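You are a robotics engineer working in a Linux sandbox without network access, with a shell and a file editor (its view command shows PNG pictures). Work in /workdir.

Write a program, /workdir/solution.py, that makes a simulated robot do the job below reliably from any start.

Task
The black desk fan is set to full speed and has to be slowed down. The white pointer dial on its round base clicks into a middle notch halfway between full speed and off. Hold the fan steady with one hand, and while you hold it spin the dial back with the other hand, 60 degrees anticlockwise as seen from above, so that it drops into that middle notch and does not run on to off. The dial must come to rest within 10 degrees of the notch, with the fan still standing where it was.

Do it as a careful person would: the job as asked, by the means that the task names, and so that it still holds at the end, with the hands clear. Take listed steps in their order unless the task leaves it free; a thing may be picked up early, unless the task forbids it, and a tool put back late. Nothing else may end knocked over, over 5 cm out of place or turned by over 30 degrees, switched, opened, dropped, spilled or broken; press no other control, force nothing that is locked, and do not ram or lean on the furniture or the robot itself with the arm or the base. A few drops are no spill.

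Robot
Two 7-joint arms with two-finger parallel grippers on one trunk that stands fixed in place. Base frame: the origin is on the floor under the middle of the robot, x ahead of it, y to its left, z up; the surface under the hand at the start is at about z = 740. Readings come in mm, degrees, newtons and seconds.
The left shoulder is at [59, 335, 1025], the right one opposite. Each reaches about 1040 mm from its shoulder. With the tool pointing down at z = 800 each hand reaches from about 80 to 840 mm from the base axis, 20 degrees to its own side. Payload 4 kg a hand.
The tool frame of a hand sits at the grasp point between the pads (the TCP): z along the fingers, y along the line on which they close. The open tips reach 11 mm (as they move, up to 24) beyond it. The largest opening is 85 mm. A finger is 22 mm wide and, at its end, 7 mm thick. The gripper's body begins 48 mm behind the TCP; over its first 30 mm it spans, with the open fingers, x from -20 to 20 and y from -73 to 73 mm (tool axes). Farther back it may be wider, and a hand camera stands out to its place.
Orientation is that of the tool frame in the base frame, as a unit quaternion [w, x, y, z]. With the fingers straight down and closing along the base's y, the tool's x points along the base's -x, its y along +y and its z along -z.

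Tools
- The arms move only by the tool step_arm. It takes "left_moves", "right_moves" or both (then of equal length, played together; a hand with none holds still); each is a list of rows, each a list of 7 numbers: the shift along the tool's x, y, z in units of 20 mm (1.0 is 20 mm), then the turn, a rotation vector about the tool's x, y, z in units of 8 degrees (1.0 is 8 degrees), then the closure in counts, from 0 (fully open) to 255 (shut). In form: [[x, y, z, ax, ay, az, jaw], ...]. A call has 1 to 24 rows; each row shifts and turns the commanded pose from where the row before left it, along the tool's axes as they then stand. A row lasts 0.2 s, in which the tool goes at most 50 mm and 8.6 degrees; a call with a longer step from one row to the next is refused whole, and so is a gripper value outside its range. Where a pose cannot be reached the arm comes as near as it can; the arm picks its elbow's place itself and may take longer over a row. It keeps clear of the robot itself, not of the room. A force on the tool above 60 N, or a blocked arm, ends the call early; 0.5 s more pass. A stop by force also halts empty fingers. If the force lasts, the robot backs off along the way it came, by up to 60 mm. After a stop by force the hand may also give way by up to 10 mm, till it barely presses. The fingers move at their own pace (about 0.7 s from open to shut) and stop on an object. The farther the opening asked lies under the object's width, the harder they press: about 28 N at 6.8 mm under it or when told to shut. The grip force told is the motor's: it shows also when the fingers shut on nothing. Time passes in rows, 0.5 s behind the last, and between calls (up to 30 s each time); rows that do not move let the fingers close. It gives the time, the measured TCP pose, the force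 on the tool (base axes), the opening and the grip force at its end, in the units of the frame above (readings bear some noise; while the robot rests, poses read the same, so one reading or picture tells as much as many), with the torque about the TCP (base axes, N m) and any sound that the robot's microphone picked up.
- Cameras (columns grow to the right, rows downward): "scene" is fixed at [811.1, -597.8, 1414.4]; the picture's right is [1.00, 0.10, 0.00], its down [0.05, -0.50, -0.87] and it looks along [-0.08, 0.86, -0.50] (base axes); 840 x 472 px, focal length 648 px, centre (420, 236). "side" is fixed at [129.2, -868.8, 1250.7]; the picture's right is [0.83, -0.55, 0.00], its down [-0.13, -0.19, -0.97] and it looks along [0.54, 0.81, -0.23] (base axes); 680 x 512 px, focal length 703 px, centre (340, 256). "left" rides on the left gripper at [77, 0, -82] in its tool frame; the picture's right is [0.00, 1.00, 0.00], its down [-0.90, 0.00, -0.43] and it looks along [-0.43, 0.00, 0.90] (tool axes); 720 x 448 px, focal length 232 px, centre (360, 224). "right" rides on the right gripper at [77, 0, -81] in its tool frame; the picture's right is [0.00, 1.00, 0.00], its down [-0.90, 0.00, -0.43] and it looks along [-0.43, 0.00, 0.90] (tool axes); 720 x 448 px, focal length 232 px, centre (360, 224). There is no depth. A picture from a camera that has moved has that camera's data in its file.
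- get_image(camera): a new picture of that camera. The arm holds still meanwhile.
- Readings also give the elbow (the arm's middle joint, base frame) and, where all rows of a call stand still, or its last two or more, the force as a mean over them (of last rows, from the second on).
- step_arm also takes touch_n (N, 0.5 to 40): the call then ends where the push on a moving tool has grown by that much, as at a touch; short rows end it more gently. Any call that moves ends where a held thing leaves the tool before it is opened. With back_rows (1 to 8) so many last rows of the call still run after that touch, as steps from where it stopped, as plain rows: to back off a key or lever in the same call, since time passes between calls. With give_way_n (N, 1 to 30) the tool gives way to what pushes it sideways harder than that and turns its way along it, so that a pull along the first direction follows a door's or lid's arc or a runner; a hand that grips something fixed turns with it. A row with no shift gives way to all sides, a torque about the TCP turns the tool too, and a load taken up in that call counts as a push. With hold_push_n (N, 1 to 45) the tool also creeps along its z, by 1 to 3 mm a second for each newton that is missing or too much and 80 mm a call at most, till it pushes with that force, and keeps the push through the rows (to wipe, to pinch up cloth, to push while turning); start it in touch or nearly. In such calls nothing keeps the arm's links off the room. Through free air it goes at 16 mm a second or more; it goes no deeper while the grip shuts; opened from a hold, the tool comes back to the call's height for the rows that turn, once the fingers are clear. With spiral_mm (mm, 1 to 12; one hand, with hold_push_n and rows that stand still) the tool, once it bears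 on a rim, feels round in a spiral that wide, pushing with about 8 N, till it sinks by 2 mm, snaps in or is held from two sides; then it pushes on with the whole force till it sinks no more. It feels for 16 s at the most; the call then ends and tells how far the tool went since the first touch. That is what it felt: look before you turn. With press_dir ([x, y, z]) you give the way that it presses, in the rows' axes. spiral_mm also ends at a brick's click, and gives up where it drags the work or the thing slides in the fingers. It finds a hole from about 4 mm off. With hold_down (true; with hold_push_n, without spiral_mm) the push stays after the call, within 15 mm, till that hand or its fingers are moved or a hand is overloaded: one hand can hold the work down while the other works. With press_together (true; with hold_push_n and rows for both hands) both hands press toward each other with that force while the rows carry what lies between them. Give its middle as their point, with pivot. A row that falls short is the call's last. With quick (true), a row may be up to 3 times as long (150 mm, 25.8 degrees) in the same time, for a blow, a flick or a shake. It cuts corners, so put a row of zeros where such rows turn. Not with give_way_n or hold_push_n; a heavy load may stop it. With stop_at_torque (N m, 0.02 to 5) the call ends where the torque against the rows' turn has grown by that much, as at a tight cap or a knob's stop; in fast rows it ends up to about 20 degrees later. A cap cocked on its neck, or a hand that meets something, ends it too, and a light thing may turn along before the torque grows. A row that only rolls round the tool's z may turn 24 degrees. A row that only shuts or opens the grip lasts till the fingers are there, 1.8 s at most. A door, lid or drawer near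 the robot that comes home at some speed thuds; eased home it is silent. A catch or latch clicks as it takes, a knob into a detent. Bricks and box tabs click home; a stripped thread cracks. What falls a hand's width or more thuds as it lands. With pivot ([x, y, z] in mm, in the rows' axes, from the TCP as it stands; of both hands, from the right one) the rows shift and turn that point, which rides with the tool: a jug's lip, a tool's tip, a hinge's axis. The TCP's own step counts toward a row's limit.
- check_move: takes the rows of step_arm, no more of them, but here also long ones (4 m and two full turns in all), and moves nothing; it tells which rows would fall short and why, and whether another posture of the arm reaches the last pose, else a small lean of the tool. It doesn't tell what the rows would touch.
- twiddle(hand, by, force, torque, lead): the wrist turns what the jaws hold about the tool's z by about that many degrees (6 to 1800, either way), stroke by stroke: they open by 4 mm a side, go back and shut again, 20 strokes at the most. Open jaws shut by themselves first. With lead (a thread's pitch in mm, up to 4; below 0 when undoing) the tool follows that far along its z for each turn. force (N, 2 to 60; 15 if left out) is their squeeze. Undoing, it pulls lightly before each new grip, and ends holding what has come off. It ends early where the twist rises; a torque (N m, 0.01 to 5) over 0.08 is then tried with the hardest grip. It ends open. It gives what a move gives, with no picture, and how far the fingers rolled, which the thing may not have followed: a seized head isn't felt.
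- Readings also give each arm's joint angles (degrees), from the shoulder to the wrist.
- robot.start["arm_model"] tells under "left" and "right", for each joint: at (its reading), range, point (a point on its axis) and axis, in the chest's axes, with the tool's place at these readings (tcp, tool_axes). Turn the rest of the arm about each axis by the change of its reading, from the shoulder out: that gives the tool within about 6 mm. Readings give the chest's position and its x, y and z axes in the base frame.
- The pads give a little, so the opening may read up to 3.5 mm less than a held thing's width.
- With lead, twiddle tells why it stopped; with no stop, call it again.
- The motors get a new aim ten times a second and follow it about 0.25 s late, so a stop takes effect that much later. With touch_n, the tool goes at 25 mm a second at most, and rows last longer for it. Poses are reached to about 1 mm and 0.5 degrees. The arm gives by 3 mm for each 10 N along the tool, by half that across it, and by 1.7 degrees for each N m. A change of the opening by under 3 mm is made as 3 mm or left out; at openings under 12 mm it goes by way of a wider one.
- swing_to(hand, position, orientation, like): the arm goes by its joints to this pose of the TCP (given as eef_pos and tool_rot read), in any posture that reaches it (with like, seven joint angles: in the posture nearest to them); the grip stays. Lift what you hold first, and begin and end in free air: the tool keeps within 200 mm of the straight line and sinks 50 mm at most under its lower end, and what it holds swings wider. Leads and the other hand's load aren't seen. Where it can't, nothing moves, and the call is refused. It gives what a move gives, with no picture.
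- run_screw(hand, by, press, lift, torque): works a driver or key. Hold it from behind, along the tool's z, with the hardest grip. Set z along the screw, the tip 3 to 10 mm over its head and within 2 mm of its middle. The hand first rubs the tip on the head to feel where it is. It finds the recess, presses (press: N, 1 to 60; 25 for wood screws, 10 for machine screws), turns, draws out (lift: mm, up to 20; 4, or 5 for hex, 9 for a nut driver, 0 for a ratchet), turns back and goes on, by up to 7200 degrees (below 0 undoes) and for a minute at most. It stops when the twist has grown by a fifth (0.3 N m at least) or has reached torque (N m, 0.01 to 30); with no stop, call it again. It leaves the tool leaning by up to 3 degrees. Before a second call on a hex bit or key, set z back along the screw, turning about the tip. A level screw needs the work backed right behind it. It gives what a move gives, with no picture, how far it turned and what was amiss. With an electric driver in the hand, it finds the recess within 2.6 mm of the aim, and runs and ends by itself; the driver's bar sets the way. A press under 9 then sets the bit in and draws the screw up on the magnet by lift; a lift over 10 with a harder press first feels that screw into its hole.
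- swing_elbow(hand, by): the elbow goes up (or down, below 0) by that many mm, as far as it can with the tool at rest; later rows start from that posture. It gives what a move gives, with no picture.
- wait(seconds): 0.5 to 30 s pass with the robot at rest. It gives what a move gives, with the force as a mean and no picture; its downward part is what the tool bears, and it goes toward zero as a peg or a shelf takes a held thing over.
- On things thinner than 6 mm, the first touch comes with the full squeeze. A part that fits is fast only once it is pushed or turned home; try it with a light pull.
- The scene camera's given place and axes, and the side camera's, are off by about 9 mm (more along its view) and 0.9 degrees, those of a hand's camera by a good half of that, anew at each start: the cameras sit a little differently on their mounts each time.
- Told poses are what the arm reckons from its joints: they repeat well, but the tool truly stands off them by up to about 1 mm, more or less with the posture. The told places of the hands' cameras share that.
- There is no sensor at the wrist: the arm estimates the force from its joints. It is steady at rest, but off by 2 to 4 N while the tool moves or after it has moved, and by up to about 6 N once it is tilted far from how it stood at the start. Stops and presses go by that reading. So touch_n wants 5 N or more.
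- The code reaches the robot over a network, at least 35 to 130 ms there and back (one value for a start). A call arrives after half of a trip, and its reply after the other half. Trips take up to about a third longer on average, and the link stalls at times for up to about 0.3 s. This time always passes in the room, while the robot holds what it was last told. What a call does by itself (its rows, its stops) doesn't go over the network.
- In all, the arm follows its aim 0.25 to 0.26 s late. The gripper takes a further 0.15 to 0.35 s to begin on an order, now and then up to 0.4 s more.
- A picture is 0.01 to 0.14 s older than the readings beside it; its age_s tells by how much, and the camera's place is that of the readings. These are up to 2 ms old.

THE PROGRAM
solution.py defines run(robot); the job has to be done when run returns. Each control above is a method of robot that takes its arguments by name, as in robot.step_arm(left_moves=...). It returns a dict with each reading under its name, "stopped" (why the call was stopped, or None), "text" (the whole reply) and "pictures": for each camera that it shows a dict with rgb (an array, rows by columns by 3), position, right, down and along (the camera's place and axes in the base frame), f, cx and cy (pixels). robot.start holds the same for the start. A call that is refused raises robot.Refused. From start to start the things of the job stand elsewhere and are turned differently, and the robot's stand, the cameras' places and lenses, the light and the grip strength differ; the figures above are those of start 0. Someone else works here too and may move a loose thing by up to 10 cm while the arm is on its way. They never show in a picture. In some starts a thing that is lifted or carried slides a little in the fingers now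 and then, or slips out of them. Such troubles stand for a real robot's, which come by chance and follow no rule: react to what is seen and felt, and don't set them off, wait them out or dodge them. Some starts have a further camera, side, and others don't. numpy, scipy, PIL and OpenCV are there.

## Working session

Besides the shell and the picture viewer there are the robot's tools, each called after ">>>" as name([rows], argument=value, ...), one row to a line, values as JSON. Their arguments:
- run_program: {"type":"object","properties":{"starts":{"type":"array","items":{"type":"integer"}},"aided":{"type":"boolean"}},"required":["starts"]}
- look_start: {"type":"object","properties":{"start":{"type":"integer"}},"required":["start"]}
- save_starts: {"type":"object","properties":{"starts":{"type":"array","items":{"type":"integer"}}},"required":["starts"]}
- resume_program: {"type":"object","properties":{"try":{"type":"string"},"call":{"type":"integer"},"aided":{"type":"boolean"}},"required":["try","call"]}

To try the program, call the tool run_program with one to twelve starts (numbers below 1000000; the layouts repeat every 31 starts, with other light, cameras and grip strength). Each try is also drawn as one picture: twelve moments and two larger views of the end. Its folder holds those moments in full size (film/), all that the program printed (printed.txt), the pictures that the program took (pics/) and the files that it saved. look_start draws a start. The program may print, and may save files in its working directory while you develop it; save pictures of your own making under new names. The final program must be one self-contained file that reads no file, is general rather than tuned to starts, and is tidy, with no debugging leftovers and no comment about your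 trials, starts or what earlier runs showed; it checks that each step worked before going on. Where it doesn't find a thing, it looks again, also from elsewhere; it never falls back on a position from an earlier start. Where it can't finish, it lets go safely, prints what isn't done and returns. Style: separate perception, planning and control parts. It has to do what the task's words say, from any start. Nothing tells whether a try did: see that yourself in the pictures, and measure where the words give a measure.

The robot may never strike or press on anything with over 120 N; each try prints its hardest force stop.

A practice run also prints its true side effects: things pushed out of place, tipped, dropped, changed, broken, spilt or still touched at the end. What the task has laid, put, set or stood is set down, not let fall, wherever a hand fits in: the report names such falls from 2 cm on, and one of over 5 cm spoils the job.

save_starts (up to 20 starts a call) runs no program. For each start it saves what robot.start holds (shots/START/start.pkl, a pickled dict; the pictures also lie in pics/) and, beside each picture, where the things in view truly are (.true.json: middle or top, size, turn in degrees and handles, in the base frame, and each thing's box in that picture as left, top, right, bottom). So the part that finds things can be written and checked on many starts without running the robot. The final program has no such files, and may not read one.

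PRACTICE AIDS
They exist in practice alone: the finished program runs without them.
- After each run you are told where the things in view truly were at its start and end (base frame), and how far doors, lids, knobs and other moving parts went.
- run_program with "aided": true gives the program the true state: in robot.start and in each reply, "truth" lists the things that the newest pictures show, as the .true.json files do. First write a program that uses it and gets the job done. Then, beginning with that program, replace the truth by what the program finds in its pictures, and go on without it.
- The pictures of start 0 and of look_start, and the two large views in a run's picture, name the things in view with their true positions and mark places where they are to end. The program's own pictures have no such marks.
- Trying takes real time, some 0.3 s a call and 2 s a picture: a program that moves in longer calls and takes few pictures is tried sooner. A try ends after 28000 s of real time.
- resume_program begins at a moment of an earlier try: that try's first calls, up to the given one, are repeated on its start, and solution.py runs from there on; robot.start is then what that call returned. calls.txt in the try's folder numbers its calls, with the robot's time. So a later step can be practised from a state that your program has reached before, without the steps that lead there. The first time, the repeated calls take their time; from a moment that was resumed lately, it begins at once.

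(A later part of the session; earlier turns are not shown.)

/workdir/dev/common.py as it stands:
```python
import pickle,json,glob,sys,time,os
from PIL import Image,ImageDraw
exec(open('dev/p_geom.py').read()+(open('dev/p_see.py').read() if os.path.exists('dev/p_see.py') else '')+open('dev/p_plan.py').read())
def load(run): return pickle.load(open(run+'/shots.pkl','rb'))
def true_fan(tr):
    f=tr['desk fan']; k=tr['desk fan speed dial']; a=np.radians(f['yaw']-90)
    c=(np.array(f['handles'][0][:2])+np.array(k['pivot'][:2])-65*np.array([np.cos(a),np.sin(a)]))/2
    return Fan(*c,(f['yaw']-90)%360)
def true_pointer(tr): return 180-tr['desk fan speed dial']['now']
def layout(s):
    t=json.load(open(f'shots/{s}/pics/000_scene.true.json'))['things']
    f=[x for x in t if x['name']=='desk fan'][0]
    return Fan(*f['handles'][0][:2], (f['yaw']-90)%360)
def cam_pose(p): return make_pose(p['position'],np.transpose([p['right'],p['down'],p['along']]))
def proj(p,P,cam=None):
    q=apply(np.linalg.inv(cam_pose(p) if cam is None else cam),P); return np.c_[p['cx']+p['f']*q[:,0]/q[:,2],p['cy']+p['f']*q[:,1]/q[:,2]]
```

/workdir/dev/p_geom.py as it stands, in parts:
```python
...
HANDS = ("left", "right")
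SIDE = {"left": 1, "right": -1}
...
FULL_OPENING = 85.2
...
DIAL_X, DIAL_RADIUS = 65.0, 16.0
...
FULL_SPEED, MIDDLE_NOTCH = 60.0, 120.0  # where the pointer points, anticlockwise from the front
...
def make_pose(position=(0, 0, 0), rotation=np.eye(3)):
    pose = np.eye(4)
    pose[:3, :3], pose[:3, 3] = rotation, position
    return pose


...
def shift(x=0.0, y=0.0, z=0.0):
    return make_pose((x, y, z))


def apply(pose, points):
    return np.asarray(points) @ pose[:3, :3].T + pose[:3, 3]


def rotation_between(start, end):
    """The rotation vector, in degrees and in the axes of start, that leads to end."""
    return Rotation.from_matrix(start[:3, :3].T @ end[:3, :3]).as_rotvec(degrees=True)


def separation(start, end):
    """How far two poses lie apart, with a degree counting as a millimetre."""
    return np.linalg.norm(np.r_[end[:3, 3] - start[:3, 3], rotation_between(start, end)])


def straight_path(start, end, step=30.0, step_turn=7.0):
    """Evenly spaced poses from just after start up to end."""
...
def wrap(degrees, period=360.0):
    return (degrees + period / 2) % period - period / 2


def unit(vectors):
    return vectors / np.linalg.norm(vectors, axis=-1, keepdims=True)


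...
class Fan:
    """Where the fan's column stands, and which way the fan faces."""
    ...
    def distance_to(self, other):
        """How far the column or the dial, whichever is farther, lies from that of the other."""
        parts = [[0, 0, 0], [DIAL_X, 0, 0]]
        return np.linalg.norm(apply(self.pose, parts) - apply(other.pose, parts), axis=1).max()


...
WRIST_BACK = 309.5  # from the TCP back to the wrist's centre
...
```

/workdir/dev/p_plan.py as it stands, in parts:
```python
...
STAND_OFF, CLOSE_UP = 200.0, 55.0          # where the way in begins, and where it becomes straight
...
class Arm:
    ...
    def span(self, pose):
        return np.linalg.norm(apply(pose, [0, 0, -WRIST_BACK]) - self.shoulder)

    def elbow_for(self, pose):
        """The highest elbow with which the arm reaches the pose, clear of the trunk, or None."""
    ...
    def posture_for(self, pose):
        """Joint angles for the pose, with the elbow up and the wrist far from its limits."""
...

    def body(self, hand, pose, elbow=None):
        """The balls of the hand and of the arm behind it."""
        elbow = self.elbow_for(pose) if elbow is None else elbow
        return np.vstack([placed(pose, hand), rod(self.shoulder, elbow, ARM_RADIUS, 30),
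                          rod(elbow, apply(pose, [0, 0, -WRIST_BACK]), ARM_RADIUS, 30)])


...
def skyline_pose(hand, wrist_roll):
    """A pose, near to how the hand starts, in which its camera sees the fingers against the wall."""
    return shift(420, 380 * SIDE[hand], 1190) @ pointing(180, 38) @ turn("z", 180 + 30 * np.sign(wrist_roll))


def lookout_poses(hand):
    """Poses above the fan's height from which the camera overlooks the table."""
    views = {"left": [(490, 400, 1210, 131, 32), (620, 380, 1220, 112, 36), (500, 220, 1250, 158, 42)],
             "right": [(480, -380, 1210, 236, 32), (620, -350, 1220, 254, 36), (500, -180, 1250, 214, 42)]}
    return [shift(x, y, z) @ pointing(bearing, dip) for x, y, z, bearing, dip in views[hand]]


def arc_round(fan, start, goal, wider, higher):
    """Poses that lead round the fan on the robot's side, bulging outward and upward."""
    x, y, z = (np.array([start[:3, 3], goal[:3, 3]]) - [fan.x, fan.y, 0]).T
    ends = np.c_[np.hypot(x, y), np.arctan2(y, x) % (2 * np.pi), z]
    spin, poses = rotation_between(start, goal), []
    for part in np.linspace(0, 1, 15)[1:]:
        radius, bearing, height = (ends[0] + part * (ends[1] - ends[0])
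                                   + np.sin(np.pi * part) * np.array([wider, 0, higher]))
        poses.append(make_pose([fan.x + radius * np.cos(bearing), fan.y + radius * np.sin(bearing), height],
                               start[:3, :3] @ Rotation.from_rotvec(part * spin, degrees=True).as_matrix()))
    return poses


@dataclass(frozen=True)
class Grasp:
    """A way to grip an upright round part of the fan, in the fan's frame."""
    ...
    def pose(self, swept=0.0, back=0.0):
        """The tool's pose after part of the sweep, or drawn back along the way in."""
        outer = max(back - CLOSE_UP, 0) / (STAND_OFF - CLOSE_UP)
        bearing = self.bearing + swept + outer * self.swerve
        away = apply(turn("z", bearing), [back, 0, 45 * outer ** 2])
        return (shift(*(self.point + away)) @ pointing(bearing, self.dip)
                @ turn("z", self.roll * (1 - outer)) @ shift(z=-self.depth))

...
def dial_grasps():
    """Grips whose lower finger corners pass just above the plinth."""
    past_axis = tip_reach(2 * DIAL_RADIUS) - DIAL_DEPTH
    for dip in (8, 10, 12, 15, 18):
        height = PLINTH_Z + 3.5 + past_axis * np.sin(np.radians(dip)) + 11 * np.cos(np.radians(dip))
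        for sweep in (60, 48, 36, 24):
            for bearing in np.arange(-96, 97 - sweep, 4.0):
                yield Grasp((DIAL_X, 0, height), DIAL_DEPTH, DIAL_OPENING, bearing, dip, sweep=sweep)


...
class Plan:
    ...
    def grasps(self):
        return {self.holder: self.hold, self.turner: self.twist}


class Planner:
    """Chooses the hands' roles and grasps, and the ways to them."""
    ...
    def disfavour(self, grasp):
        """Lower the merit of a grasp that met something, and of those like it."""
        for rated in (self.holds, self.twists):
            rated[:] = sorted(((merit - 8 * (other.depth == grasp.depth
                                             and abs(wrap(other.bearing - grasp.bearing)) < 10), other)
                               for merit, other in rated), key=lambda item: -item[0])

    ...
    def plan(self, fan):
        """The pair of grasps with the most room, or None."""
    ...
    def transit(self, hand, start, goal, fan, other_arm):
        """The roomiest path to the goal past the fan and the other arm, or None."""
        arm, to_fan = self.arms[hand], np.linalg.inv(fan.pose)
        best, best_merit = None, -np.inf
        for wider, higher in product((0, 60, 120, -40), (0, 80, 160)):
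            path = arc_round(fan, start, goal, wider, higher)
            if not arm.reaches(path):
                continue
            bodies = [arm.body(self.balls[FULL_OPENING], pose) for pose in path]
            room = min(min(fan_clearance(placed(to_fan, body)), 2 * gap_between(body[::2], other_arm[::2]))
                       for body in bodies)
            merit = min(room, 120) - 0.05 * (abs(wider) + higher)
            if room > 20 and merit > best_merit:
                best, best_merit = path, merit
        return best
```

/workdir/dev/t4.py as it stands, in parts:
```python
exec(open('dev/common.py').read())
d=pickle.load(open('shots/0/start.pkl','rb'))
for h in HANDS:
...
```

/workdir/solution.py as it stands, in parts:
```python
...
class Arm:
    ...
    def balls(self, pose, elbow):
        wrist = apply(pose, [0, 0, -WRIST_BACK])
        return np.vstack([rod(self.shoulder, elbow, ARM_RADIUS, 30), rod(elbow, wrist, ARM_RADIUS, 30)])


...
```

```bash
cd /workdir && python - <<'E'
s=open('dev/p_plan.py').read()
a=s.index('def arc_round'); b=s.index('@dataclass(frozen=True)\nclass Grasp')
s=s[:a]+'''def bowed_path(start, goal, back, up):
    """Poses that take the wrist to its goal along a line bowed backward and upward."""
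    to_wrist = shift(z=-WRIST_BACK)
    line = straight_path(start @ to_wrist, goal @ to_wrist, step=40.0)
    bows = np.sin(np.linspace(0, np.pi, len(line) + 1)[1:])
    return [shift(*(-bow * back * unit(wrist[:2, 2])), bow * up) @ wrist @ shift(z=WRIST_BACK)
            for bow, wrist in zip(bows, line)]


'''+s[b:]
s=s.replace('''        for wider, higher in product((0, 60, 120, -40), (0, 80, 160)):
            path = arc_round(fan, start, goal, wider, higher)
''','''        for back, up in product((0, 50, 100, 160), (0, 80, 160)):
            path = bowed_path(start, goal, back, up)
''').replace("0.05 * (abs(wider) + higher)","0.05 * (back + up)")
s=s.replace("(500, 220, 1250, 158, 42)","(540, 260, 1230, 146, 42)").replace("(500, -180, 1250, 214, 42)","(540, -220, 1230, 224, 42)")
open('dev/p_plan.py','w').write(s)
E
python dev/t_plan.py > view/t1.txt & python dev/t_plan.py x > view/t2.txt; wait; cat view/t1.txt | sed -E 's/ hold.* gap/ gap/'; tail -n +8 view/t2.txt| sed -E 's/ hold.* gap/ gap/'
```

```text
3.0224695205688477 524 586
left 507.79250049685197 [ 318.  598. 1374.] [-73.  11. -32.  92. 127. -83. -81.]
left 660.9874609207602 [ 526.  612. 1402.] [-35.  34.  -9.  52. 130. -98. -90.]
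left 506.9139081154868 [ 349.  389. 1437.] [  42.   -6.   48.   95.  148.  -54. -128.]
right 515.6257857643217 [ 333. -598. 1374.] [-68.  12. -29.  91. 128. -87. -78.]
right 670.3388011284298 [ 551. -591. 1402.] [ -31.   36.   -8.   48.  130. -101.  -90.]
right 521.0109059741427 [ 375. -380. 1437.] [ -72.    5.  -68.   89.  145.  -59. -120.]
8 781 95 74 gap 25 t 1.9 [[122, 122], [143, 150]]
27 909 30 74 gap 23 t 1.6 [[111, 111], [146, 146]]
22 859 48 98 gap 21 t 1.7 [[131, 131], [179, 179]]
25 822 -3 100 gap 23 t 1.9 [[127, 127], [182, 182]]
16 797 78 103 gap 23 t 1.7 [[125, 125], [180, 180]]
5 772 31 129 gap 42 t 1.1 [[115, 115], [156, 159]]
19 775 64 145 gap 31 t 1.2 [[110, 110], [153, 155]]
0 834 67 149 gap 26 t 0.9 [[111, 111], [155, 155]]
15 842 58 154 gap 21 t 2.2 [[102, 102], [147, 148]]
2 754 29 157 gap 26 t 1.5 [[109, 111], [155, 155]]
13 786 53 171 gap 23 t 2.2 [[98, 98], [144, 144]]
23 789 81 172 gap 22 t 1.8 [[97, 97], [142, 144]]
14 789 100 173 gap 23 t 2.2 [[98, 98], [141, 144]]
1 787 26 177 gap 22 t 2.0 [[97, 97], [144, 144]]
3 726 100 191 gap 21 t 1.4 [[90, 99], [134, 164]]
28 771 87 201 gap 22 t 1.5 [[93, 112], [166, 178]]
20 774 134 202 gap 22 t 1.8 [[92, 99], [170, 178]]
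10 563 17 208 gap 23 t 3.1 [[135, 135], [152, 158]]
26 761 132 218 gap 24 t 1.7 [[105, 121], [143, 159]]
30 711 118 231 gap 22 t 2.1 [[111, 133], None]
9 887 73 235 gap 24 t 1.5 [[122, 122], [151, 151]]
29 584 68 242 gap 30 t 3.9 [[116, 122], [180, 180]]
21 726 134 259 gap 21 t 2.0 [[108, 126], None]
11 700 48 262 gap 24 t 1.4 [[120, 122], [166, 166]]
17 906 93 262 gap 19 t 1.8 [[124, 124], [136, 136]]
4 718 167 264 gap 21 t 1.4 [[131, 132], None]
12 850 96 275 gap 23 t 1.7 [[119, 119], [133, 133]]
6 699 150 277 gap 24 t 1.2 [[102, 122], None]
7 772 15 281 gap 24 t 1.1 [[123, 123], [138, 138]]
24 745 140 282 gap 23 t 0.9 [[106, 122], [144, 144]]
18 803 26 285 gap 23 t 0.9 [[119, 122], [133, 133]]
 600 30 30 gap 33 t 2.1 [None, [134, 137]]
 600 30 45 gap 34 t 3.5 [[110, 113], [118, 153]]
 600 30 60 gap 29 t 3.7 [[114, 114], [137, 165]]
 600 30 120 gap 42 t 3.6 [[120, 120], [139, 155]]
 600 30 180 gap 22 t 4.9 [[103, 103], [122, 131]]
 600 30 240 gap 30 t 3.9 [[118, 122], [180, 180]]
 600 30 300 gap 24 t 2.0 [[123, 123], [140, 144]]
 600 30 315 gap 22 t 2.0 [[124, 124], [127, 133]]
 600 30 330 gap 23 t 3.3 [[127, 127], [122, 131]]
 Fan(x=750, y=130, facing=30) none 1.3190441131591797
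 750 130 45 gap 26 t 1.8 [[105, 113], [113, 129]]
 750 130 60 gap 26 t 1.2 [[106, 111], [121, 137]]
 750 130 120 gap 31 t 1.7 [[120, 120], [184, 184]]
 750 130 180 gap 22 t 2.4 [[86, 97], [156, 184]]
 750 130 240 gap 22 t 1.9 [[117, 133], None]
 750 130 300 gap 24 t 1.5 [[123, 123], [131, 131]]
 750 130 315 gap 22 t 1.5 [[123, 123], [126, 126]]
 Fan(x=750, y=130, facing=330) none 0.9141957759857178
 Fan(x=780, y=0, facing=30) none 1.2524244785308838
 780 0 45 gap 23 t 1.1 [None, [133, 137]]
 780 0 60 gap 26 t 1.7 [[111, 111], [146, 150]]
 780 0 120 gap 40 t 1.6 [[120, 120], [171, 171]]
 780 0 180 gap 22 t 2.1 [[95, 97], [142, 183]]
 780 0 240 gap 22 t 1.9 [[132, 133], [174, 174]]
 780 0 300 gap 22 t 1.8 [[120, 120], [122, 124]]
 780 0 315 gap 19 t 2.4 [[120, 124], [122, 122]]
 Fan(x=780, y=0, facing=330) none 1.3439879417419434
 Fan(x=880, y=60, facing=30) none 1.4006314277648926
 Fan(x=880, y=60, facing=45) none 1.442821979522705
 880 60 60 gap 23 t 1.4 [[111, 111], [137, 137]]
 880 60 120 gap 25 t 1.5 [[120, 120], [183, 183]]
 880 60 180 gap 22 t 1.6 [[100, 100], [176, 176]]
 880 60 240 gap 20 t 1.2 [[126, 126], [143, 144]]
 880 60 300 gap 19 t 1.9 [[122, 122], [124, 124]]
 Fan(x=880, y=60, facing=315) none 1.2644376754760742
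 Fan(x=880, y=60, facing=330) none 0.8129055500030518
```

```bash
cd /workdir && cat > dev/t5.py <<'E'
exec(open('dev/common.py').read())
P=Planner(pickle.load(open('shots/0/start.pkl','rb')))
for s in (30,21):
    f=layout(s); p=P.plan(f); A=P.arms['right']; goal=f.pose@p.twist.pose(back=STAND_OFF)
    print(s,goal[:3,3].round(),A.posture_for(goal).round())
    for q in bowed_path(lookout_poses('right')[0],goal,0,0):
        e=A.elbow_for(q); print(apply(q,[0,0,-WRIST_BACK]).round(),round(A.span(q)),e is not None and A.posture_for(q).round())
E
python dev/t5.py
```

```text
30 [464.  12. 842.] [ 58.  59. -10. 134. -48. -86.  -4.]
[ 325. -568. 1350.] 480 [-73.  10. -37.  98. 126. -80. -76.]
[ 316. -538. 1326.] 445 [-79.   9. -45. 106. 124. -73. -74.]
[ 308. -509. 1301.] 410 [-86.   8. -55. 112. 120. -66. -71.]
[ 299. -479. 1277.] 377 [-91.   8. -64. 119. 115. -59. -67.]
[ 291. -449. 1253.] 344 [-92.   8. -69. 125. 108. -51. -62.]
[ 282. -420. 1229.] 314 [-86.   8. -69. 130.  98. -44. -54.]
[ 274. -390. 1204.] 285 [-75.   9. -64. 136.  82. -39. -42.]
[ 265. -360. 1180.] 259 False
[ 256. -331. 1156.] 237 False
[ 248. -301. 1132.] 220 False
[ 239. -271. 1107.] 208 False
[ 231. -242. 1083.] 204 False
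[ 222. -212. 1059.] 207 False
[ 214. -183. 1035.] 218 False
[ 205. -153. 1011.] 234 False
[ 197. -123.  986.] 256 False
[188. -94. 962.] 281 [ 53.  56. -10. 139. -42. -87.  -3.]
[180. -64. 938.] 309 [ 58.  59. -10. 134. -48. -86.  -4.]
21 [539. -52. 842.] [ 17.  61.  -9. 139.  10. -89.  12.]
[ 331. -572. 1345.] 482 [-70.  11. -34.  98. 126. -81. -75.]
[ 328. -547. 1316.] 450 [-71.  11. -37. 105. 123. -74. -72.]
[ 326. -522. 1287.] 418 [-70.  11. -39. 111. 120. -67. -68.]
[ 324. -497. 1258.] 388 [-67.  11. -40. 117. 114. -61. -63.]
[ 321. -472. 1229.] 359 [-61.  12. -38. 122. 107. -55. -56.]
[ 319. -447. 1200.] 332 [-54.  14. -34. 127.  98. -50. -47.]
[ 317. -422. 1170.] 308 [-45.  17. -30. 132.  85. -47. -35.]
[ 314. -397. 1141.] 287 [-36.  20. -26. 136.  71. -46. -22.]
[ 312. -372. 1112.] 270 False
[ 310. -347. 1083.] 257 False
[ 307. -321. 1054.] 250 False
[ 305. -296. 1025.] 249 False
[ 302. -271.  996.] 253 False
[ 300. -246.  967.] 263 False
[ 298. -221.  938.] 278 [ 17.  61.  -9. 139.  10. -89.  12.]
```

```bash
cd /workdir && python - <<'E'
s=open('dev/p_plan.py').read()
a=s.index('def bowed_path'); b=s.index('@dataclass(frozen=True)\nclass Grasp')
s=s[:a]+s[b:]
s=s.replace('''    def body(self, hand, pose, elbow=None):''','''    def bowed_path(self, start, goal, back, up):
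        """Poses that take the wrist round the shoulder to its goal, bowed backward and upward."""
        line = straight_path(start @ shift(z=-WRIST_BACK), goal @ shift(z=-WRIST_BACK), step=35.0)
        path = []
        for part, wrist in zip(np.linspace(0, 1, len(line) + 1)[1:], line):
            span = (1 - part) * self.span(start) + part * self.span(goal)
            place = (self.shoulder + span * unit(wrist[:3, 3] - self.shoulder)
                     + np.sin(np.pi * part) * np.r_[-back * unit(wrist[:2, 2]), up])
            path.append(make_pose(place, wrist[:3, :3]) @ shift(z=WRIST_BACK))
        return path

    def body(self, hand, pose, elbow=None):''')
s=s.replace("path = bowed_path(start","path = arm.bowed_path(start")
s=s.replace("product((0, 50, 100, 160), (0, 80, 160))","product((0, 50, 100, 160, -40), (0, 80, 160))").replace("0.05 * (back + up)","0.05 * (abs(back) + up)")
open('dev/p_plan.py','w').write(s)
E
python dev/t_plan.py > view/t1.txt & python dev/t_plan.py x > view/t2.txt; wait; cat view/t1.txt | sed -E 's/ hold.* gap/ gap/'| tail -n +8 | awk '{printf "%s | ",$0}'; tail -n +8 view/t2.txt| sed -E 's/ hold.* gap/ gap/' | grep -v none | awk '{printf "%s | ",$0}'
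```

```text
8 781 95 74 gap 25 t 1.8 [[120, 122], [146, 150]] | 27 909 30 74 gap 23 t 1.7 [[111, 111], [146, 146]] | 22 859 48 98 gap 21 t 1.8 [[128, 131], [179, 179]] | 25 822 -3 100 gap 23 t 1.9 [[122, 127], [182, 182]] | 16 797 78 103 gap 23 t 1.8 [[123, 125], [180, 180]] | 5 772 31 129 gap 42 t 1.9 [[115, 115], [159, 159]] | 19 775 64 145 gap 31 t 1.7 [[110, 110], [154, 155]] | 0 834 67 149 gap 26 t 1.8 [[111, 111], [155, 155]] | 15 842 58 154 gap 21 t 1.5 [[102, 102], [148, 148]] | 2 754 29 157 gap 26 t 1.5 [[111, 111], [155, 155]] | 13 786 53 171 gap 23 t 1.8 [[98, 98], [143, 144]] | 23 789 81 172 gap 22 t 1.5 [[97, 97], [142, 144]] | 14 789 100 173 gap 23 t 1.6 [[98, 98], [140, 144]] | 1 787 26 177 gap 22 t 1.2 [[97, 97], [142, 144]] | 3 726 100 191 gap 21 t 1.5 [[94, 99], [86, 164]] | 28 771 87 201 gap 22 t 1.7 [[81, 112], [162, 178]] | 20 774 134 202 gap 22 t 2.1 [[69, 99], [118, 178]] | 10 563 17 208 gap 23 t 2.6 [[135, 135], [158, 158]] | 26 761 132 218 gap 24 t 1.2 [[90, 121], [132, 159]] | 30 711 118 231 gap 22 t 1.3 [[98, 133], [126, 159]] | 9 887 73 235 gap 24 t 1.6 [[122, 122], [137, 151]] | 29 584 68 242 gap 30 t 5.5 [[103, 122], [180, 180]] | 21 726 134 259 gap 21 t 2.6 [[90, 126], [125, 151]] | 11 700 48 262 gap 24 t 1.4 [[112, 122], [166, 166]] | 17 906 93 262 gap 19 t 1.8 [[124, 124], [132, 136]] | 4 718 167 264 gap 21 t 1.8 [[119, 132], [121, 144]] | 12 850 96 275 gap 23 t 1.6 [[118, 119], [120, 133]] | 6 699 150 277 gap 24 t 1.6 [[75, 122], [129, 136]] | 7 772 15 281 gap 24 t 1.3 [[118, 123], [129, 138]] | 24 745 140 282 gap 23 t 1.4 [[82, 122], [142, 144]] | 18 803 26 285 gap 23 t 1.2 [[120, 122], [119, 133]] |  600 30 30 gap 33 t 1.8 [[114, 114], [127, 137]] |  600 30 45 gap 34 t 2.0 [[113, 113], [144, 153]] |  600 30 60 gap 29 t 2.5 [[114, 114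], [160, 165]] |  600 30 120 gap 42 t 2.0 [[120, 120], [153, 155]] |  600 30 180 gap 22 t 4.5 [[103, 103], [129, 131]] |  600 30 240 gap 30 t 3.3 [[108, 122], [180, 180]] |  600 30 300 gap 24 t 1.8 [[123, 123], [144, 144]] |  600 30 315 gap 22 t 2.3 [[119, 124], [131, 133]] |  600 30 330 gap 23 t 4.1 [[124, 127], [129, 131]] |  750 130 45 gap 26 t 1.2 [[113, 113], [85, 129]] |  750 130 60 gap 26 t 1.2 [[111, 111], [95, 137]] |  750 130 120 gap 31 t 1.1 [[120, 120], [171, 184]] |  750 130 180 gap 22 t 2.1 [[61, 97], [125, 184]] |  750 130 240 gap 22 t 1.8 [[100, 133], [118, 159]] |  750 130 300 gap 24 t 0.9 [[111, 123], [124, 131]] |  750 130 315 gap 22 t 2.0 [[121, 123], [124, 126]] |  780 0 45 gap 23 t 1.1 [[113, 113], [135, 137]] |  780 0 60 gap 26 t 1.3 [[111, 111], [149, 150]] |  780 0 120 gap 40 t 1.2 [[120, 120], [171, 171]] |  780 0 180 gap 22 t 1.2 [[96, 97], [118, 183]] |  780 0 240 gap 22 t 1.3 [[133, 133], [168, 174]] |  780 0 300 gap 22 t 1.1 [[117, 120], [121, 124]] |  780 0 315 gap 19 t 1.6 [[122, 124], [122, 122]] |  880 60 60 gap 23 t 1.5 [[109, 111], [135, 137]] |  880 60 120 gap 25 t 0.9 [[120, 120], [183, 183]] |  880 60 180 gap 22 t 1.5 [[99, 100], [151, 176]] |  880 60 240 gap 20 t 1.2 [[126, 126], [118, 144]] |  880 60 300 gap 19 t 1.9 [[118, 122], [124, 124]] | 
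```

```bash
cd /workdir && grep -rh -i "commanded\|short\|stopped" runs/*/printed.txt | cut -c1-700 | head -20; head -30 runs/006_start29/calls.txt
```

```text
taken ['stopped', 'text', 'taken', 'truth', 'pictures']
{'stopped': None, 'text': 'every row is in reach', 'every row is in reach': '', 'truth': [{'name': 'desk fan', 'centre': [792.0, 26.0, 939.0], 'size': [268.0, 220.0, 399.0], 'yaw': -93.0, 'tilt': 0, 'foot_top_z': [740.0, 1139.0], 'handles': [[787.0, 26.0, 877.0]]}, {'name': 'desk fan speed dial', 'centre': [722.0, 30.0, 787.0], 'handles': [[722.0, 30.0, 786.0]], 'moves': 'turns', 'axis': [0.0, 0.0, -1.0], 'pivot': [722.0, 30.0, 776.0], 'now': 120.0, 'shut_open': [0.0, 120.0]}, {'name': 'rust-spotted fan vane', 'centre': [639.0, -380.0, 742.0], 'size': [520.0, 116.0, 5.0], 'yaw': -89.0, 'tilt': 0, 'foot_top_z': [740.0, 745.0]}, {'name': 'dusty fan vane', 'centre': [503.0, -380.0, 742.0], 'siz
taken ['stopped', 'text', 'taken', 'truth', 'pictures']
{'stopped': None, 'text': 'every row is in reach', 'every row is in reach': '', 'truth': [{'name': 'desk fan', 'centre': [792.0, 26.0, 939.0], 'size': [268.0, 220.0, 399.0], 'yaw': -93.0, 'tilt': 0, 'foot_top_z': [740.0, 1139.0], 'handles': [[787.0, 26.0, 877.0]]}, {'name': 'desk fan speed dial', 'centre': [722.0, 30.0, 787.0], 'handles': [[722.0, 30.0, 786.0]], 'moves': 'turns', 'axis': [0.0, 0.0, -1.0], 'pivot': [722.0, 30.0, 776.0], 'now': 120.0, 'shut_open': [0.0, 120.0]}, {'name': 'rust-spotted fan vane', 'centre': [639.0, -380.0, 742.0], 'size': [520.0, 116.0, 5.0], 'yaw': -89.0, 'tilt': 0, 'foot_top_z': [740.0, 745.0]}, {'name': 'dusty fan vane', 'centre': [503.0, -380.0, 742.0], 'siz
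46.4 swing right err [213.6  73.2   2.8] [ 68.9 -34.1 -29.1] F [-8.0, -2.2, 1.9] M [0.03, -1.06, -0.16] op 85.1 0.0 q [  42   53   -8   82   90   10 -103] stopped (right hand): the arm was blocked (hand on something outside); the commanded pose is now the measured one ['stops so far: 1', 'stopped (right hand): the arm was blocked (hand on something outside); the commanded pose is now the measured one'] | ([696.0, 228.0, 874.0], -60.0, 13) 120.0
1 5.0 s step_arm
2 5.1 s get_image
3 5.2 s get_image
4 5.2 s get_image
5 5.3 s get_image
6 24.1 s swing_to
7 34.2 s swing_to
8 34.3 s get_image
9 34.4 s get_image
10 34.4 s get_image
11 34.5 s get_image
12 41.1 s swing_to
13 46.4 s swing_to
14 46.5 s get_image
15 46.5 s get_image
16 46.6 s get_image
17 46.7 s get_image
18 51.7 s swing_to
19 59.2 s swing_to
20 59.2 s get_image
21 59.3 s get_image
```

```bash
cd /workdir && sed -i 's/for sweep in (60, 48, 36, 24):/for sweep in (60, 32, 24):/' dev/p_plan.py && python - <<'E'
g=open('dev/p_geom.py').read()
g=g.replace('''        """How far the column or the dial, whichever is farther, lies from that of the other."""
        parts = [[0, 0, 0], [DIAL_X, 0, 0]]
        return np.linalg.norm(apply(self.pose, parts) - apply(other.pose, parts), axis=1).max()
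''','''        """How far a hand that works on this fan has to move to work on the other, at most."""
        return np.hypot(self.x - other.x, self.y - other.y) + 3.5 * abs(wrap(self.facing - other.facing))
''')
open('dev/p_geom.py','w').write(g)
E
cat > dev/p_ctrl.py <<'E'


# ---------------------------------------------------------------------------------------------
# Control
# ---------------------------------------------------------------------------------------------

ATTEMPTS, LINE_UP_MOVES, STROKES = 5, 10, 6
LOOKS_ON_THE_WAY_IN = (130.0, CLOSE_UP, 0.0)
REPLAN_SHIFT, MOVED_SHIFT = 14.0, 25.0  # changes in where the fan is seen, before and after going in
TOUCH = 7.0                             # newtons
COLUMN_WIDTHS, DIAL_WIDTHS = (27.0, 52.0), (26.0, 37.0)
NOTCH_TOLERANCE = 6.0


class Trouble(Exception):
    """A step did not work."""


class Rig:
    """Moves the hands, and keeps their newest readings and the poses that they were last told."""

    def __init__(self, robot):
        self.robot = robot
        self.readings = dict(robot.start)
        self.aims = {hand: self.pose(hand) for hand in HANDS}
        self.openings = dict.fromkeys(HANDS, FULL_OPENING)

    def read(self, hand, name):
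        return self.readings[f"{hand}_{name}"]

    def pose(self, hand):
        rotation = Rotation.from_quat(np.roll(self.read(hand, "tool_rot"), -1))
        return make_pose(self.read(hand, "eef_pos"), rotation.as_matrix())

    def picture(self, hand):
        return self.robot.get_image(camera=hand)["pictures"][hand]

    def command(self, hand, goal, control, **arguments):
        """Call a control that moves the hand to the goal, and return its reply's text."""
        try:
            reply = control(**arguments)
        except self.robot.Refused as refusal:
            raise Trouble(f"a move of the {hand} hand was refused ({refusal})") from refusal
        self.readings.update(reply)
        self.aims[hand] = goal
        if reply["stopped"] or "commanded pose is now the measured" in reply["text"]:
            self.aims[hand] = self.pose(hand)
            raise Trouble(f"the {hand} hand was stopped ({reply['stopped']})")
        return reply["text"]

    def follow(self, hand, path, **guards):
        """Go through the poses, at least one row to each, and return what the robot told."""
        poses = [self.aims[hand]]
        for pose in path:
            poses += straight_path(poses[-1], pose)
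        jaw = float(np.clip((FULL_OPENING - self.openings[hand]) / 0.335, 0, 255))
        rows = [np.r_[(np.linalg.inv(last) @ pose)[:3, 3] / 20, rotation_between(last, pose) / 8, jaw].tolist()
                for last, pose in zip(poses, poses[1:])]
        return "\n".join(self.command(hand, poses[min(first + 24, len(rows))], self.robot.step_arm,
                                      **{f"{hand}_moves": rows[first:first + 24]}, **guards)
                         for first in range(0, len(rows), 24))

    def check_arrival(self, hand):
        if separation(self.pose(hand), self.aims[hand]) > 6:
            raise Trouble(f"the {hand} hand did not get where it was sent")

    def swing(self, hand, goal, posture):
        self.command(hand, goal, self.robot.swing_to, hand=hand, position=goal[:3, 3].tolist(),
                     orientation=np.roll(Rotation.from_matrix(goal[:3, :3]).as_quat(), 1).tolist(),
                     like=posture.tolist())

    def set_jaws(self, hand, opening):
        self.openings[hand] = opening
        return self.follow(hand, [self.aims[hand]])

    def holds(self, hand, widths):
        return widths[0] < self.read(hand, "opening") < widths[1] and self.read(hand, "finger_force") > 8


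class Job:
    """The steps of the job, each checked before the next."""

    def __init__(self, robot):
        self.rig = Rig(robot)
        self.planner = Planner(robot.start)
        self.mounts = {}  # where each camera sits on its hand
        self.trails = {}  # for each hand that has gone in: its opening, and the poses that led there
        self.fan = None
        self.pointer = FULL_SPEED

    def view(self, hand):
        return View(self.rig.picture(hand), self.rig.pose(hand), self.mounts[hand], self.rig.read(hand, "opening"))

    def get_ready(self, hand):
        """Find where the camera sits on the hand, then take the hand to its first lookout."""
        skyline = skyline_pose(hand, self.rig.read(hand, "joint angles")[-1])
        for change in (shift(), shift(z=40), shift(y=-60 * SIDE[hand], z=70)):
            self.rig.follow(hand, [change @ skyline])
            self.mounts[hand] = find_mount(self.rig.picture(hand))
            if self.mounts[hand] is not None:
                break
        else:
            raise Trouble(f"the {hand} camera does not show its own fingers")
        lookout = lookout_poses(hand)[0]
        self.rig.swing(hand, lookout, self.planner.arms[hand].posture_for(lookout))

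    def travel(self, hand, goal):
        """Take a free hand to the goal, and tell whether there was a way."""
        other, = set(HANDS) - {hand}
        other_arm = self.planner.arms[other].body(self.planner.balls[FULL_OPENING], self.rig.pose(other),
                                                  self.rig.read(other, "elbow"))
        path = self.planner.transit(hand, self.rig.aims[hand], goal, self.fan, other_arm)
        if path:
            self.rig.follow(hand, path)
            self.rig.check_arrival(hand)
        return bool(path)

    def search(self):
        """Find the fan from where the hands are, or else from the lookouts."""
        for lookouts in [(), *zip(*map(lookout_poses, HANDS))]:
            for hand, lookout in zip(HANDS, lookouts):
                if self.fan:
                    self.travel(hand, lookout)
                else:
                    self.rig.follow(hand, [lookout])
            found = find_fan([self.view(hand) for hand in HANDS], self.fan)
            if found:
                self.fan = found
                return
        raise Trouble("the fan was not found")

    def line_up(self):
        """Bring both hands to where their ways in begin, planning anew whenever the fan has moved."""
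        plan = planned_for = None
        for _ in range(LINE_UP_MOVES):
            self.search()
            if plan is None or self.fan.distance_to(planned_for) > REPLAN_SHIFT:
                plan, planned_for = self.planner.plan(self.fan), self.fan
                if plan is None:
                    raise Trouble("the hands cannot reach the fan's column and its dial together")
                waiting = {hand: self.fan.pose @ grasp.pose(back=STAND_OFF) for hand, grasp in plan.grasps.items()}
            if not waiting:
                return plan
            arrived = next((hand for hand, goal in waiting.items() if self.travel(hand, goal)), None)
            if arrived:
                del waiting[arrived]
            else:
                for hand in waiting:
                    self.travel(hand, lookout_poses(hand)[0])
        raise Trouble("the hands could not be lined up with the fan")

    def advance(self, hand, poses, **guards):
        """Follow poses of the fan's frame, and remember them as the way back out."""
        path = [self.fan.pose @ pose for pose in poses]
        self.trails[hand][1].extend(path)
        return self.rig.follow(hand, path, **guards)

    def go_in(self, hand, grasp, watchers):
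        """Bring the open jaws round their part in stages, aiming anew after each."""
        self.rig.set_jaws(hand, grasp.opening)
        self.trails[hand] = (grasp.opening, [self.rig.aims[hand]])
        for far, near in zip((STAND_OFF, *LOOKS_ON_THE_WAY_IN), LOOKS_ON_THE_WAY_IN):
            try:
                self.advance(hand, [grasp.pose(back=back) for back in np.linspace(far, near, 7)], touch_n=TOUCH)
                self.rig.check_arrival(hand)
            except Trouble:
                self.planner.disfavour(grasp)
                raise
            found = track_fan([self.view(watcher) for watcher in watchers], self.fan)
            if found is None or found.distance_to(self.fan) > MOVED_SHIFT:
                raise Trouble("the fan did not stay where it was seen")
            self.fan = found
        self.advance(hand, [grasp.pose()])

    def grip(self, hand, widths, part):
        self.rig.set_jaws(hand, 0.0)
        if not self.rig.holds(hand, widths):
            raise Trouble(f"the {hand} hand did not get hold of the {part}")

    def turn_dial(self, plan):
        """Turn the dial stroke by stroke until its pointer is seen at the middle notch."""
        hand, grasp, swept = plan.turner, plan.twist, 0.0

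        def go_round(to):
            nonlocal swept
            angles, swept = np.linspace(swept, to, int(abs(to - swept) / 3) + 2)[1:], to
            return self.advance(hand, [grasp.pose(angle) for angle in angles])

        for _ in range(STROKES):
            missing = MIDDLE_NOTCH - self.pointer
            if abs(missing) < NOTCH_TOLERANCE:
                return
            stroke = missing / np.ceil(abs(missing) / (grasp.sweep + 2))
            go_round(max(-stroke, 0.0))
            self.grip(hand, DIAL_WIDTHS, "dial")
            if not self.rig.holds(plan.holder, COLUMN_WIDTHS):
                raise Trouble(f"the {plan.holder} hand lost its hold of the column")
            go_round(swept + stroke)
            self.rig.set_jaws(hand, grasp.opening)
            self.pointer = read_pointer(self.view(hand), self.fan)
        raise Trouble("the dial did not come to rest in the middle notch")

    def withdraw(self):
        """Let go and back out along the way in, the hand that went in last first."""
        for hand in reversed(list(self.trails)):
            opening, trail = self.trails.pop(hand)
            self.rig.set_jaws(hand, opening)
            nearest = np.argmin([separation(pose, self.rig.aims[hand]) for pose in trail])
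            self.rig.follow(hand, trail[nearest::-1])

    def do(self):
        for hand in HANDS:
            self.get_ready(hand)
        for attempts_left in reversed(range(ATTEMPTS)):
            try:
                plan = self.line_up()
                self.go_in(plan.holder, plan.hold, HANDS)
                self.grip(plan.holder, COLUMN_WIDTHS, "column")
                self.go_in(plan.turner, plan.twist, [plan.turner])
                self.turn_dial(plan)
                return
            except Trouble as trouble:
                if not attempts_left:
                    raise
                print(f"Starting over: {trouble}.")
            finally:
                self.withdraw()


def run(robot):
    try:
        Job(robot).do()
    except Trouble as trouble:
        print(f"The fan has not been slowed down as asked: {trouble}.")
    else:
        print("The dial is in the middle notch, and the hands are clear.")
E
cat > dev/x_log.py <<'E'

# ---- development harness ----
import pickle,time as _time
DEV=dict(truth={},shots=[],job=None,tag='')
class Spy:
    def __init__(s,robot): s.robot=robot; s.start=robot.start; s.Refused=robot.Refused; s.note(robot.start)
    def note(s,r):
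        for t in r.get('truth',[]): DEV['truth'][t['name']]=t
    def __getattr__(s,n):
        def call(**kw):
            r=getattr(s.robot,n)(**kw); s.note(r); return r
        return call
def _true():
    tr=DEV['truth']
    if 'desk fan' not in tr or 'desk fan speed dial' not in tr: return None,None
    f=tr['desk fan']; k=tr['desk fan speed dial']; a=np.radians(f['yaw']-90)
    c=(np.array(f['handles'][0][:2])+np.array(k['pivot'][:2])-65*np.array([np.cos(a),np.sin(a)]))/2
    return Fan(float(c[0]),float(c[1]),(f['yaw']-90)%360),180-k['now']
def _f(f): return f and '(%.1f %.1f %.1f)'%(f.x,f.y,f.facing)
_cmd=Rig.command
def _command(s,hand_,goal,control,**kw):
    try: return _cmd(s,hand_,goal,control,**kw)
    finally:
        r=s.readings; h=hand_; q=s.pose(h); t,p=_true()
        extra=[l for l in r['text'].split('\n') if not l.startswith(('left_','right_','chest','clock','left joints','right joints'))]
        print(f"{r['clock']:.1f} {DEV['tag']} {h} at",np.round(q[:3,3]).astype(int),'err',np.round(q[:3,3]-goal[:3,3],1),np.round(rotation_between(goal,q),1),'F',r[h+'_contact_force'],'op',r[h+'_opening'],r[h+'_finger_force'],'q',np.round(r[h+'_joint angles']).astype(int),extra or '',_f(t) or '',p or '')
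Rig.command=lambda s,hand_,/,*a,**kw:_command(s,hand_,*a,**kw)
_pic=Rig.picture
def _picture(s,h):
    p=_pic(s,h)
    DEV['shots'].append(dict(tag=DEV['tag'],cam=h,pic=p,truth=dict(DEV['truth']),tool=s.pose(h),opening=s.read(h,'opening'),clock=s.readings['clock'],fan=DEV['job'].fan and (DEV['job'].fan.x,DEV['job'].fan.y,DEV['job'].fan.facing)))
    return p
Rig.picture=_picture
def _tagged(name):
    fn=getattr(Job,name)
    def w(s,*a,**k):
        old=DEV['tag']; DEV['tag']=name+('' if name!='go_in' else ('_dial' if a[1].sweep else '_col')); DEV['job']=s
        try: return fn(s,*a,**k)
        finally: DEV['tag']=old
    setattr(Job,name,w)
for _n in ('get_ready','travel','search','go_in','grip','turn_dial','withdraw'): _tagged(_n)
_plan=Planner.plan
def _planlog(s,fan):
    p=_plan(s,fan)
    if p: h,w=p.hold,p.twist; print('PLAN',_f(fan),p.holder,h.bearing,h.dip,h.point[2],h.roll,h.swerve,'|',w.bearing,w.sweep,w.dip,w.swerve)
    return p
Planner.plan=_planlog
def _logged(name):
    fn=globals()[name]
    def w(*a,**k):
        t0=_time.process_time(); r=fn(*a,**k); t,p=_true()
        print('   SEE',name,_f(r) if isinstance(r,Fan) else r if name!='find_mount' or r is None else np.round(r[:3,3],1),'true',_f(t),p,DEV.pop('note',''),'%.1fs'%(_time.process_time()-t0))
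        return r
    globals()[name]=w
for _n in ('find_mount','find_fan','track_fan','read_pointer'): _logged(_n)
_run=run
def run(robot):
    try: _run(Spy(robot))
    finally: pickle.dump(DEV['shots'],open('shots.pkl','wb'))
E
cat > dev/x_stub.py <<'E'

class View:
    def __init__(s,*a): pass
def find_mount(p): return np.eye(4)
def find_fan(v,near): return _true()[0]
def track_fan(v,near): return _true()[0]
def read_pointer(v,f): return _true()[1]
E
sed -i 's/    def command(self, hand, goal, control, \*\*arguments):/    def command(self, hand, goal, control, \/, **arguments):/' dev/p_ctrl.py
sed -i 's/^def _command(s,hand_,goal,control,\*\*kw):/def _command(s,hand_,goal,control,\/,**kw):/' dev/x_log.py
cat dev/p_geom.py dev/x_stub.py dev/p_plan.py dev/p_ctrl.py dev/x_log.py > solution.py; python -c "import solution"
```

```text
(no output)
```

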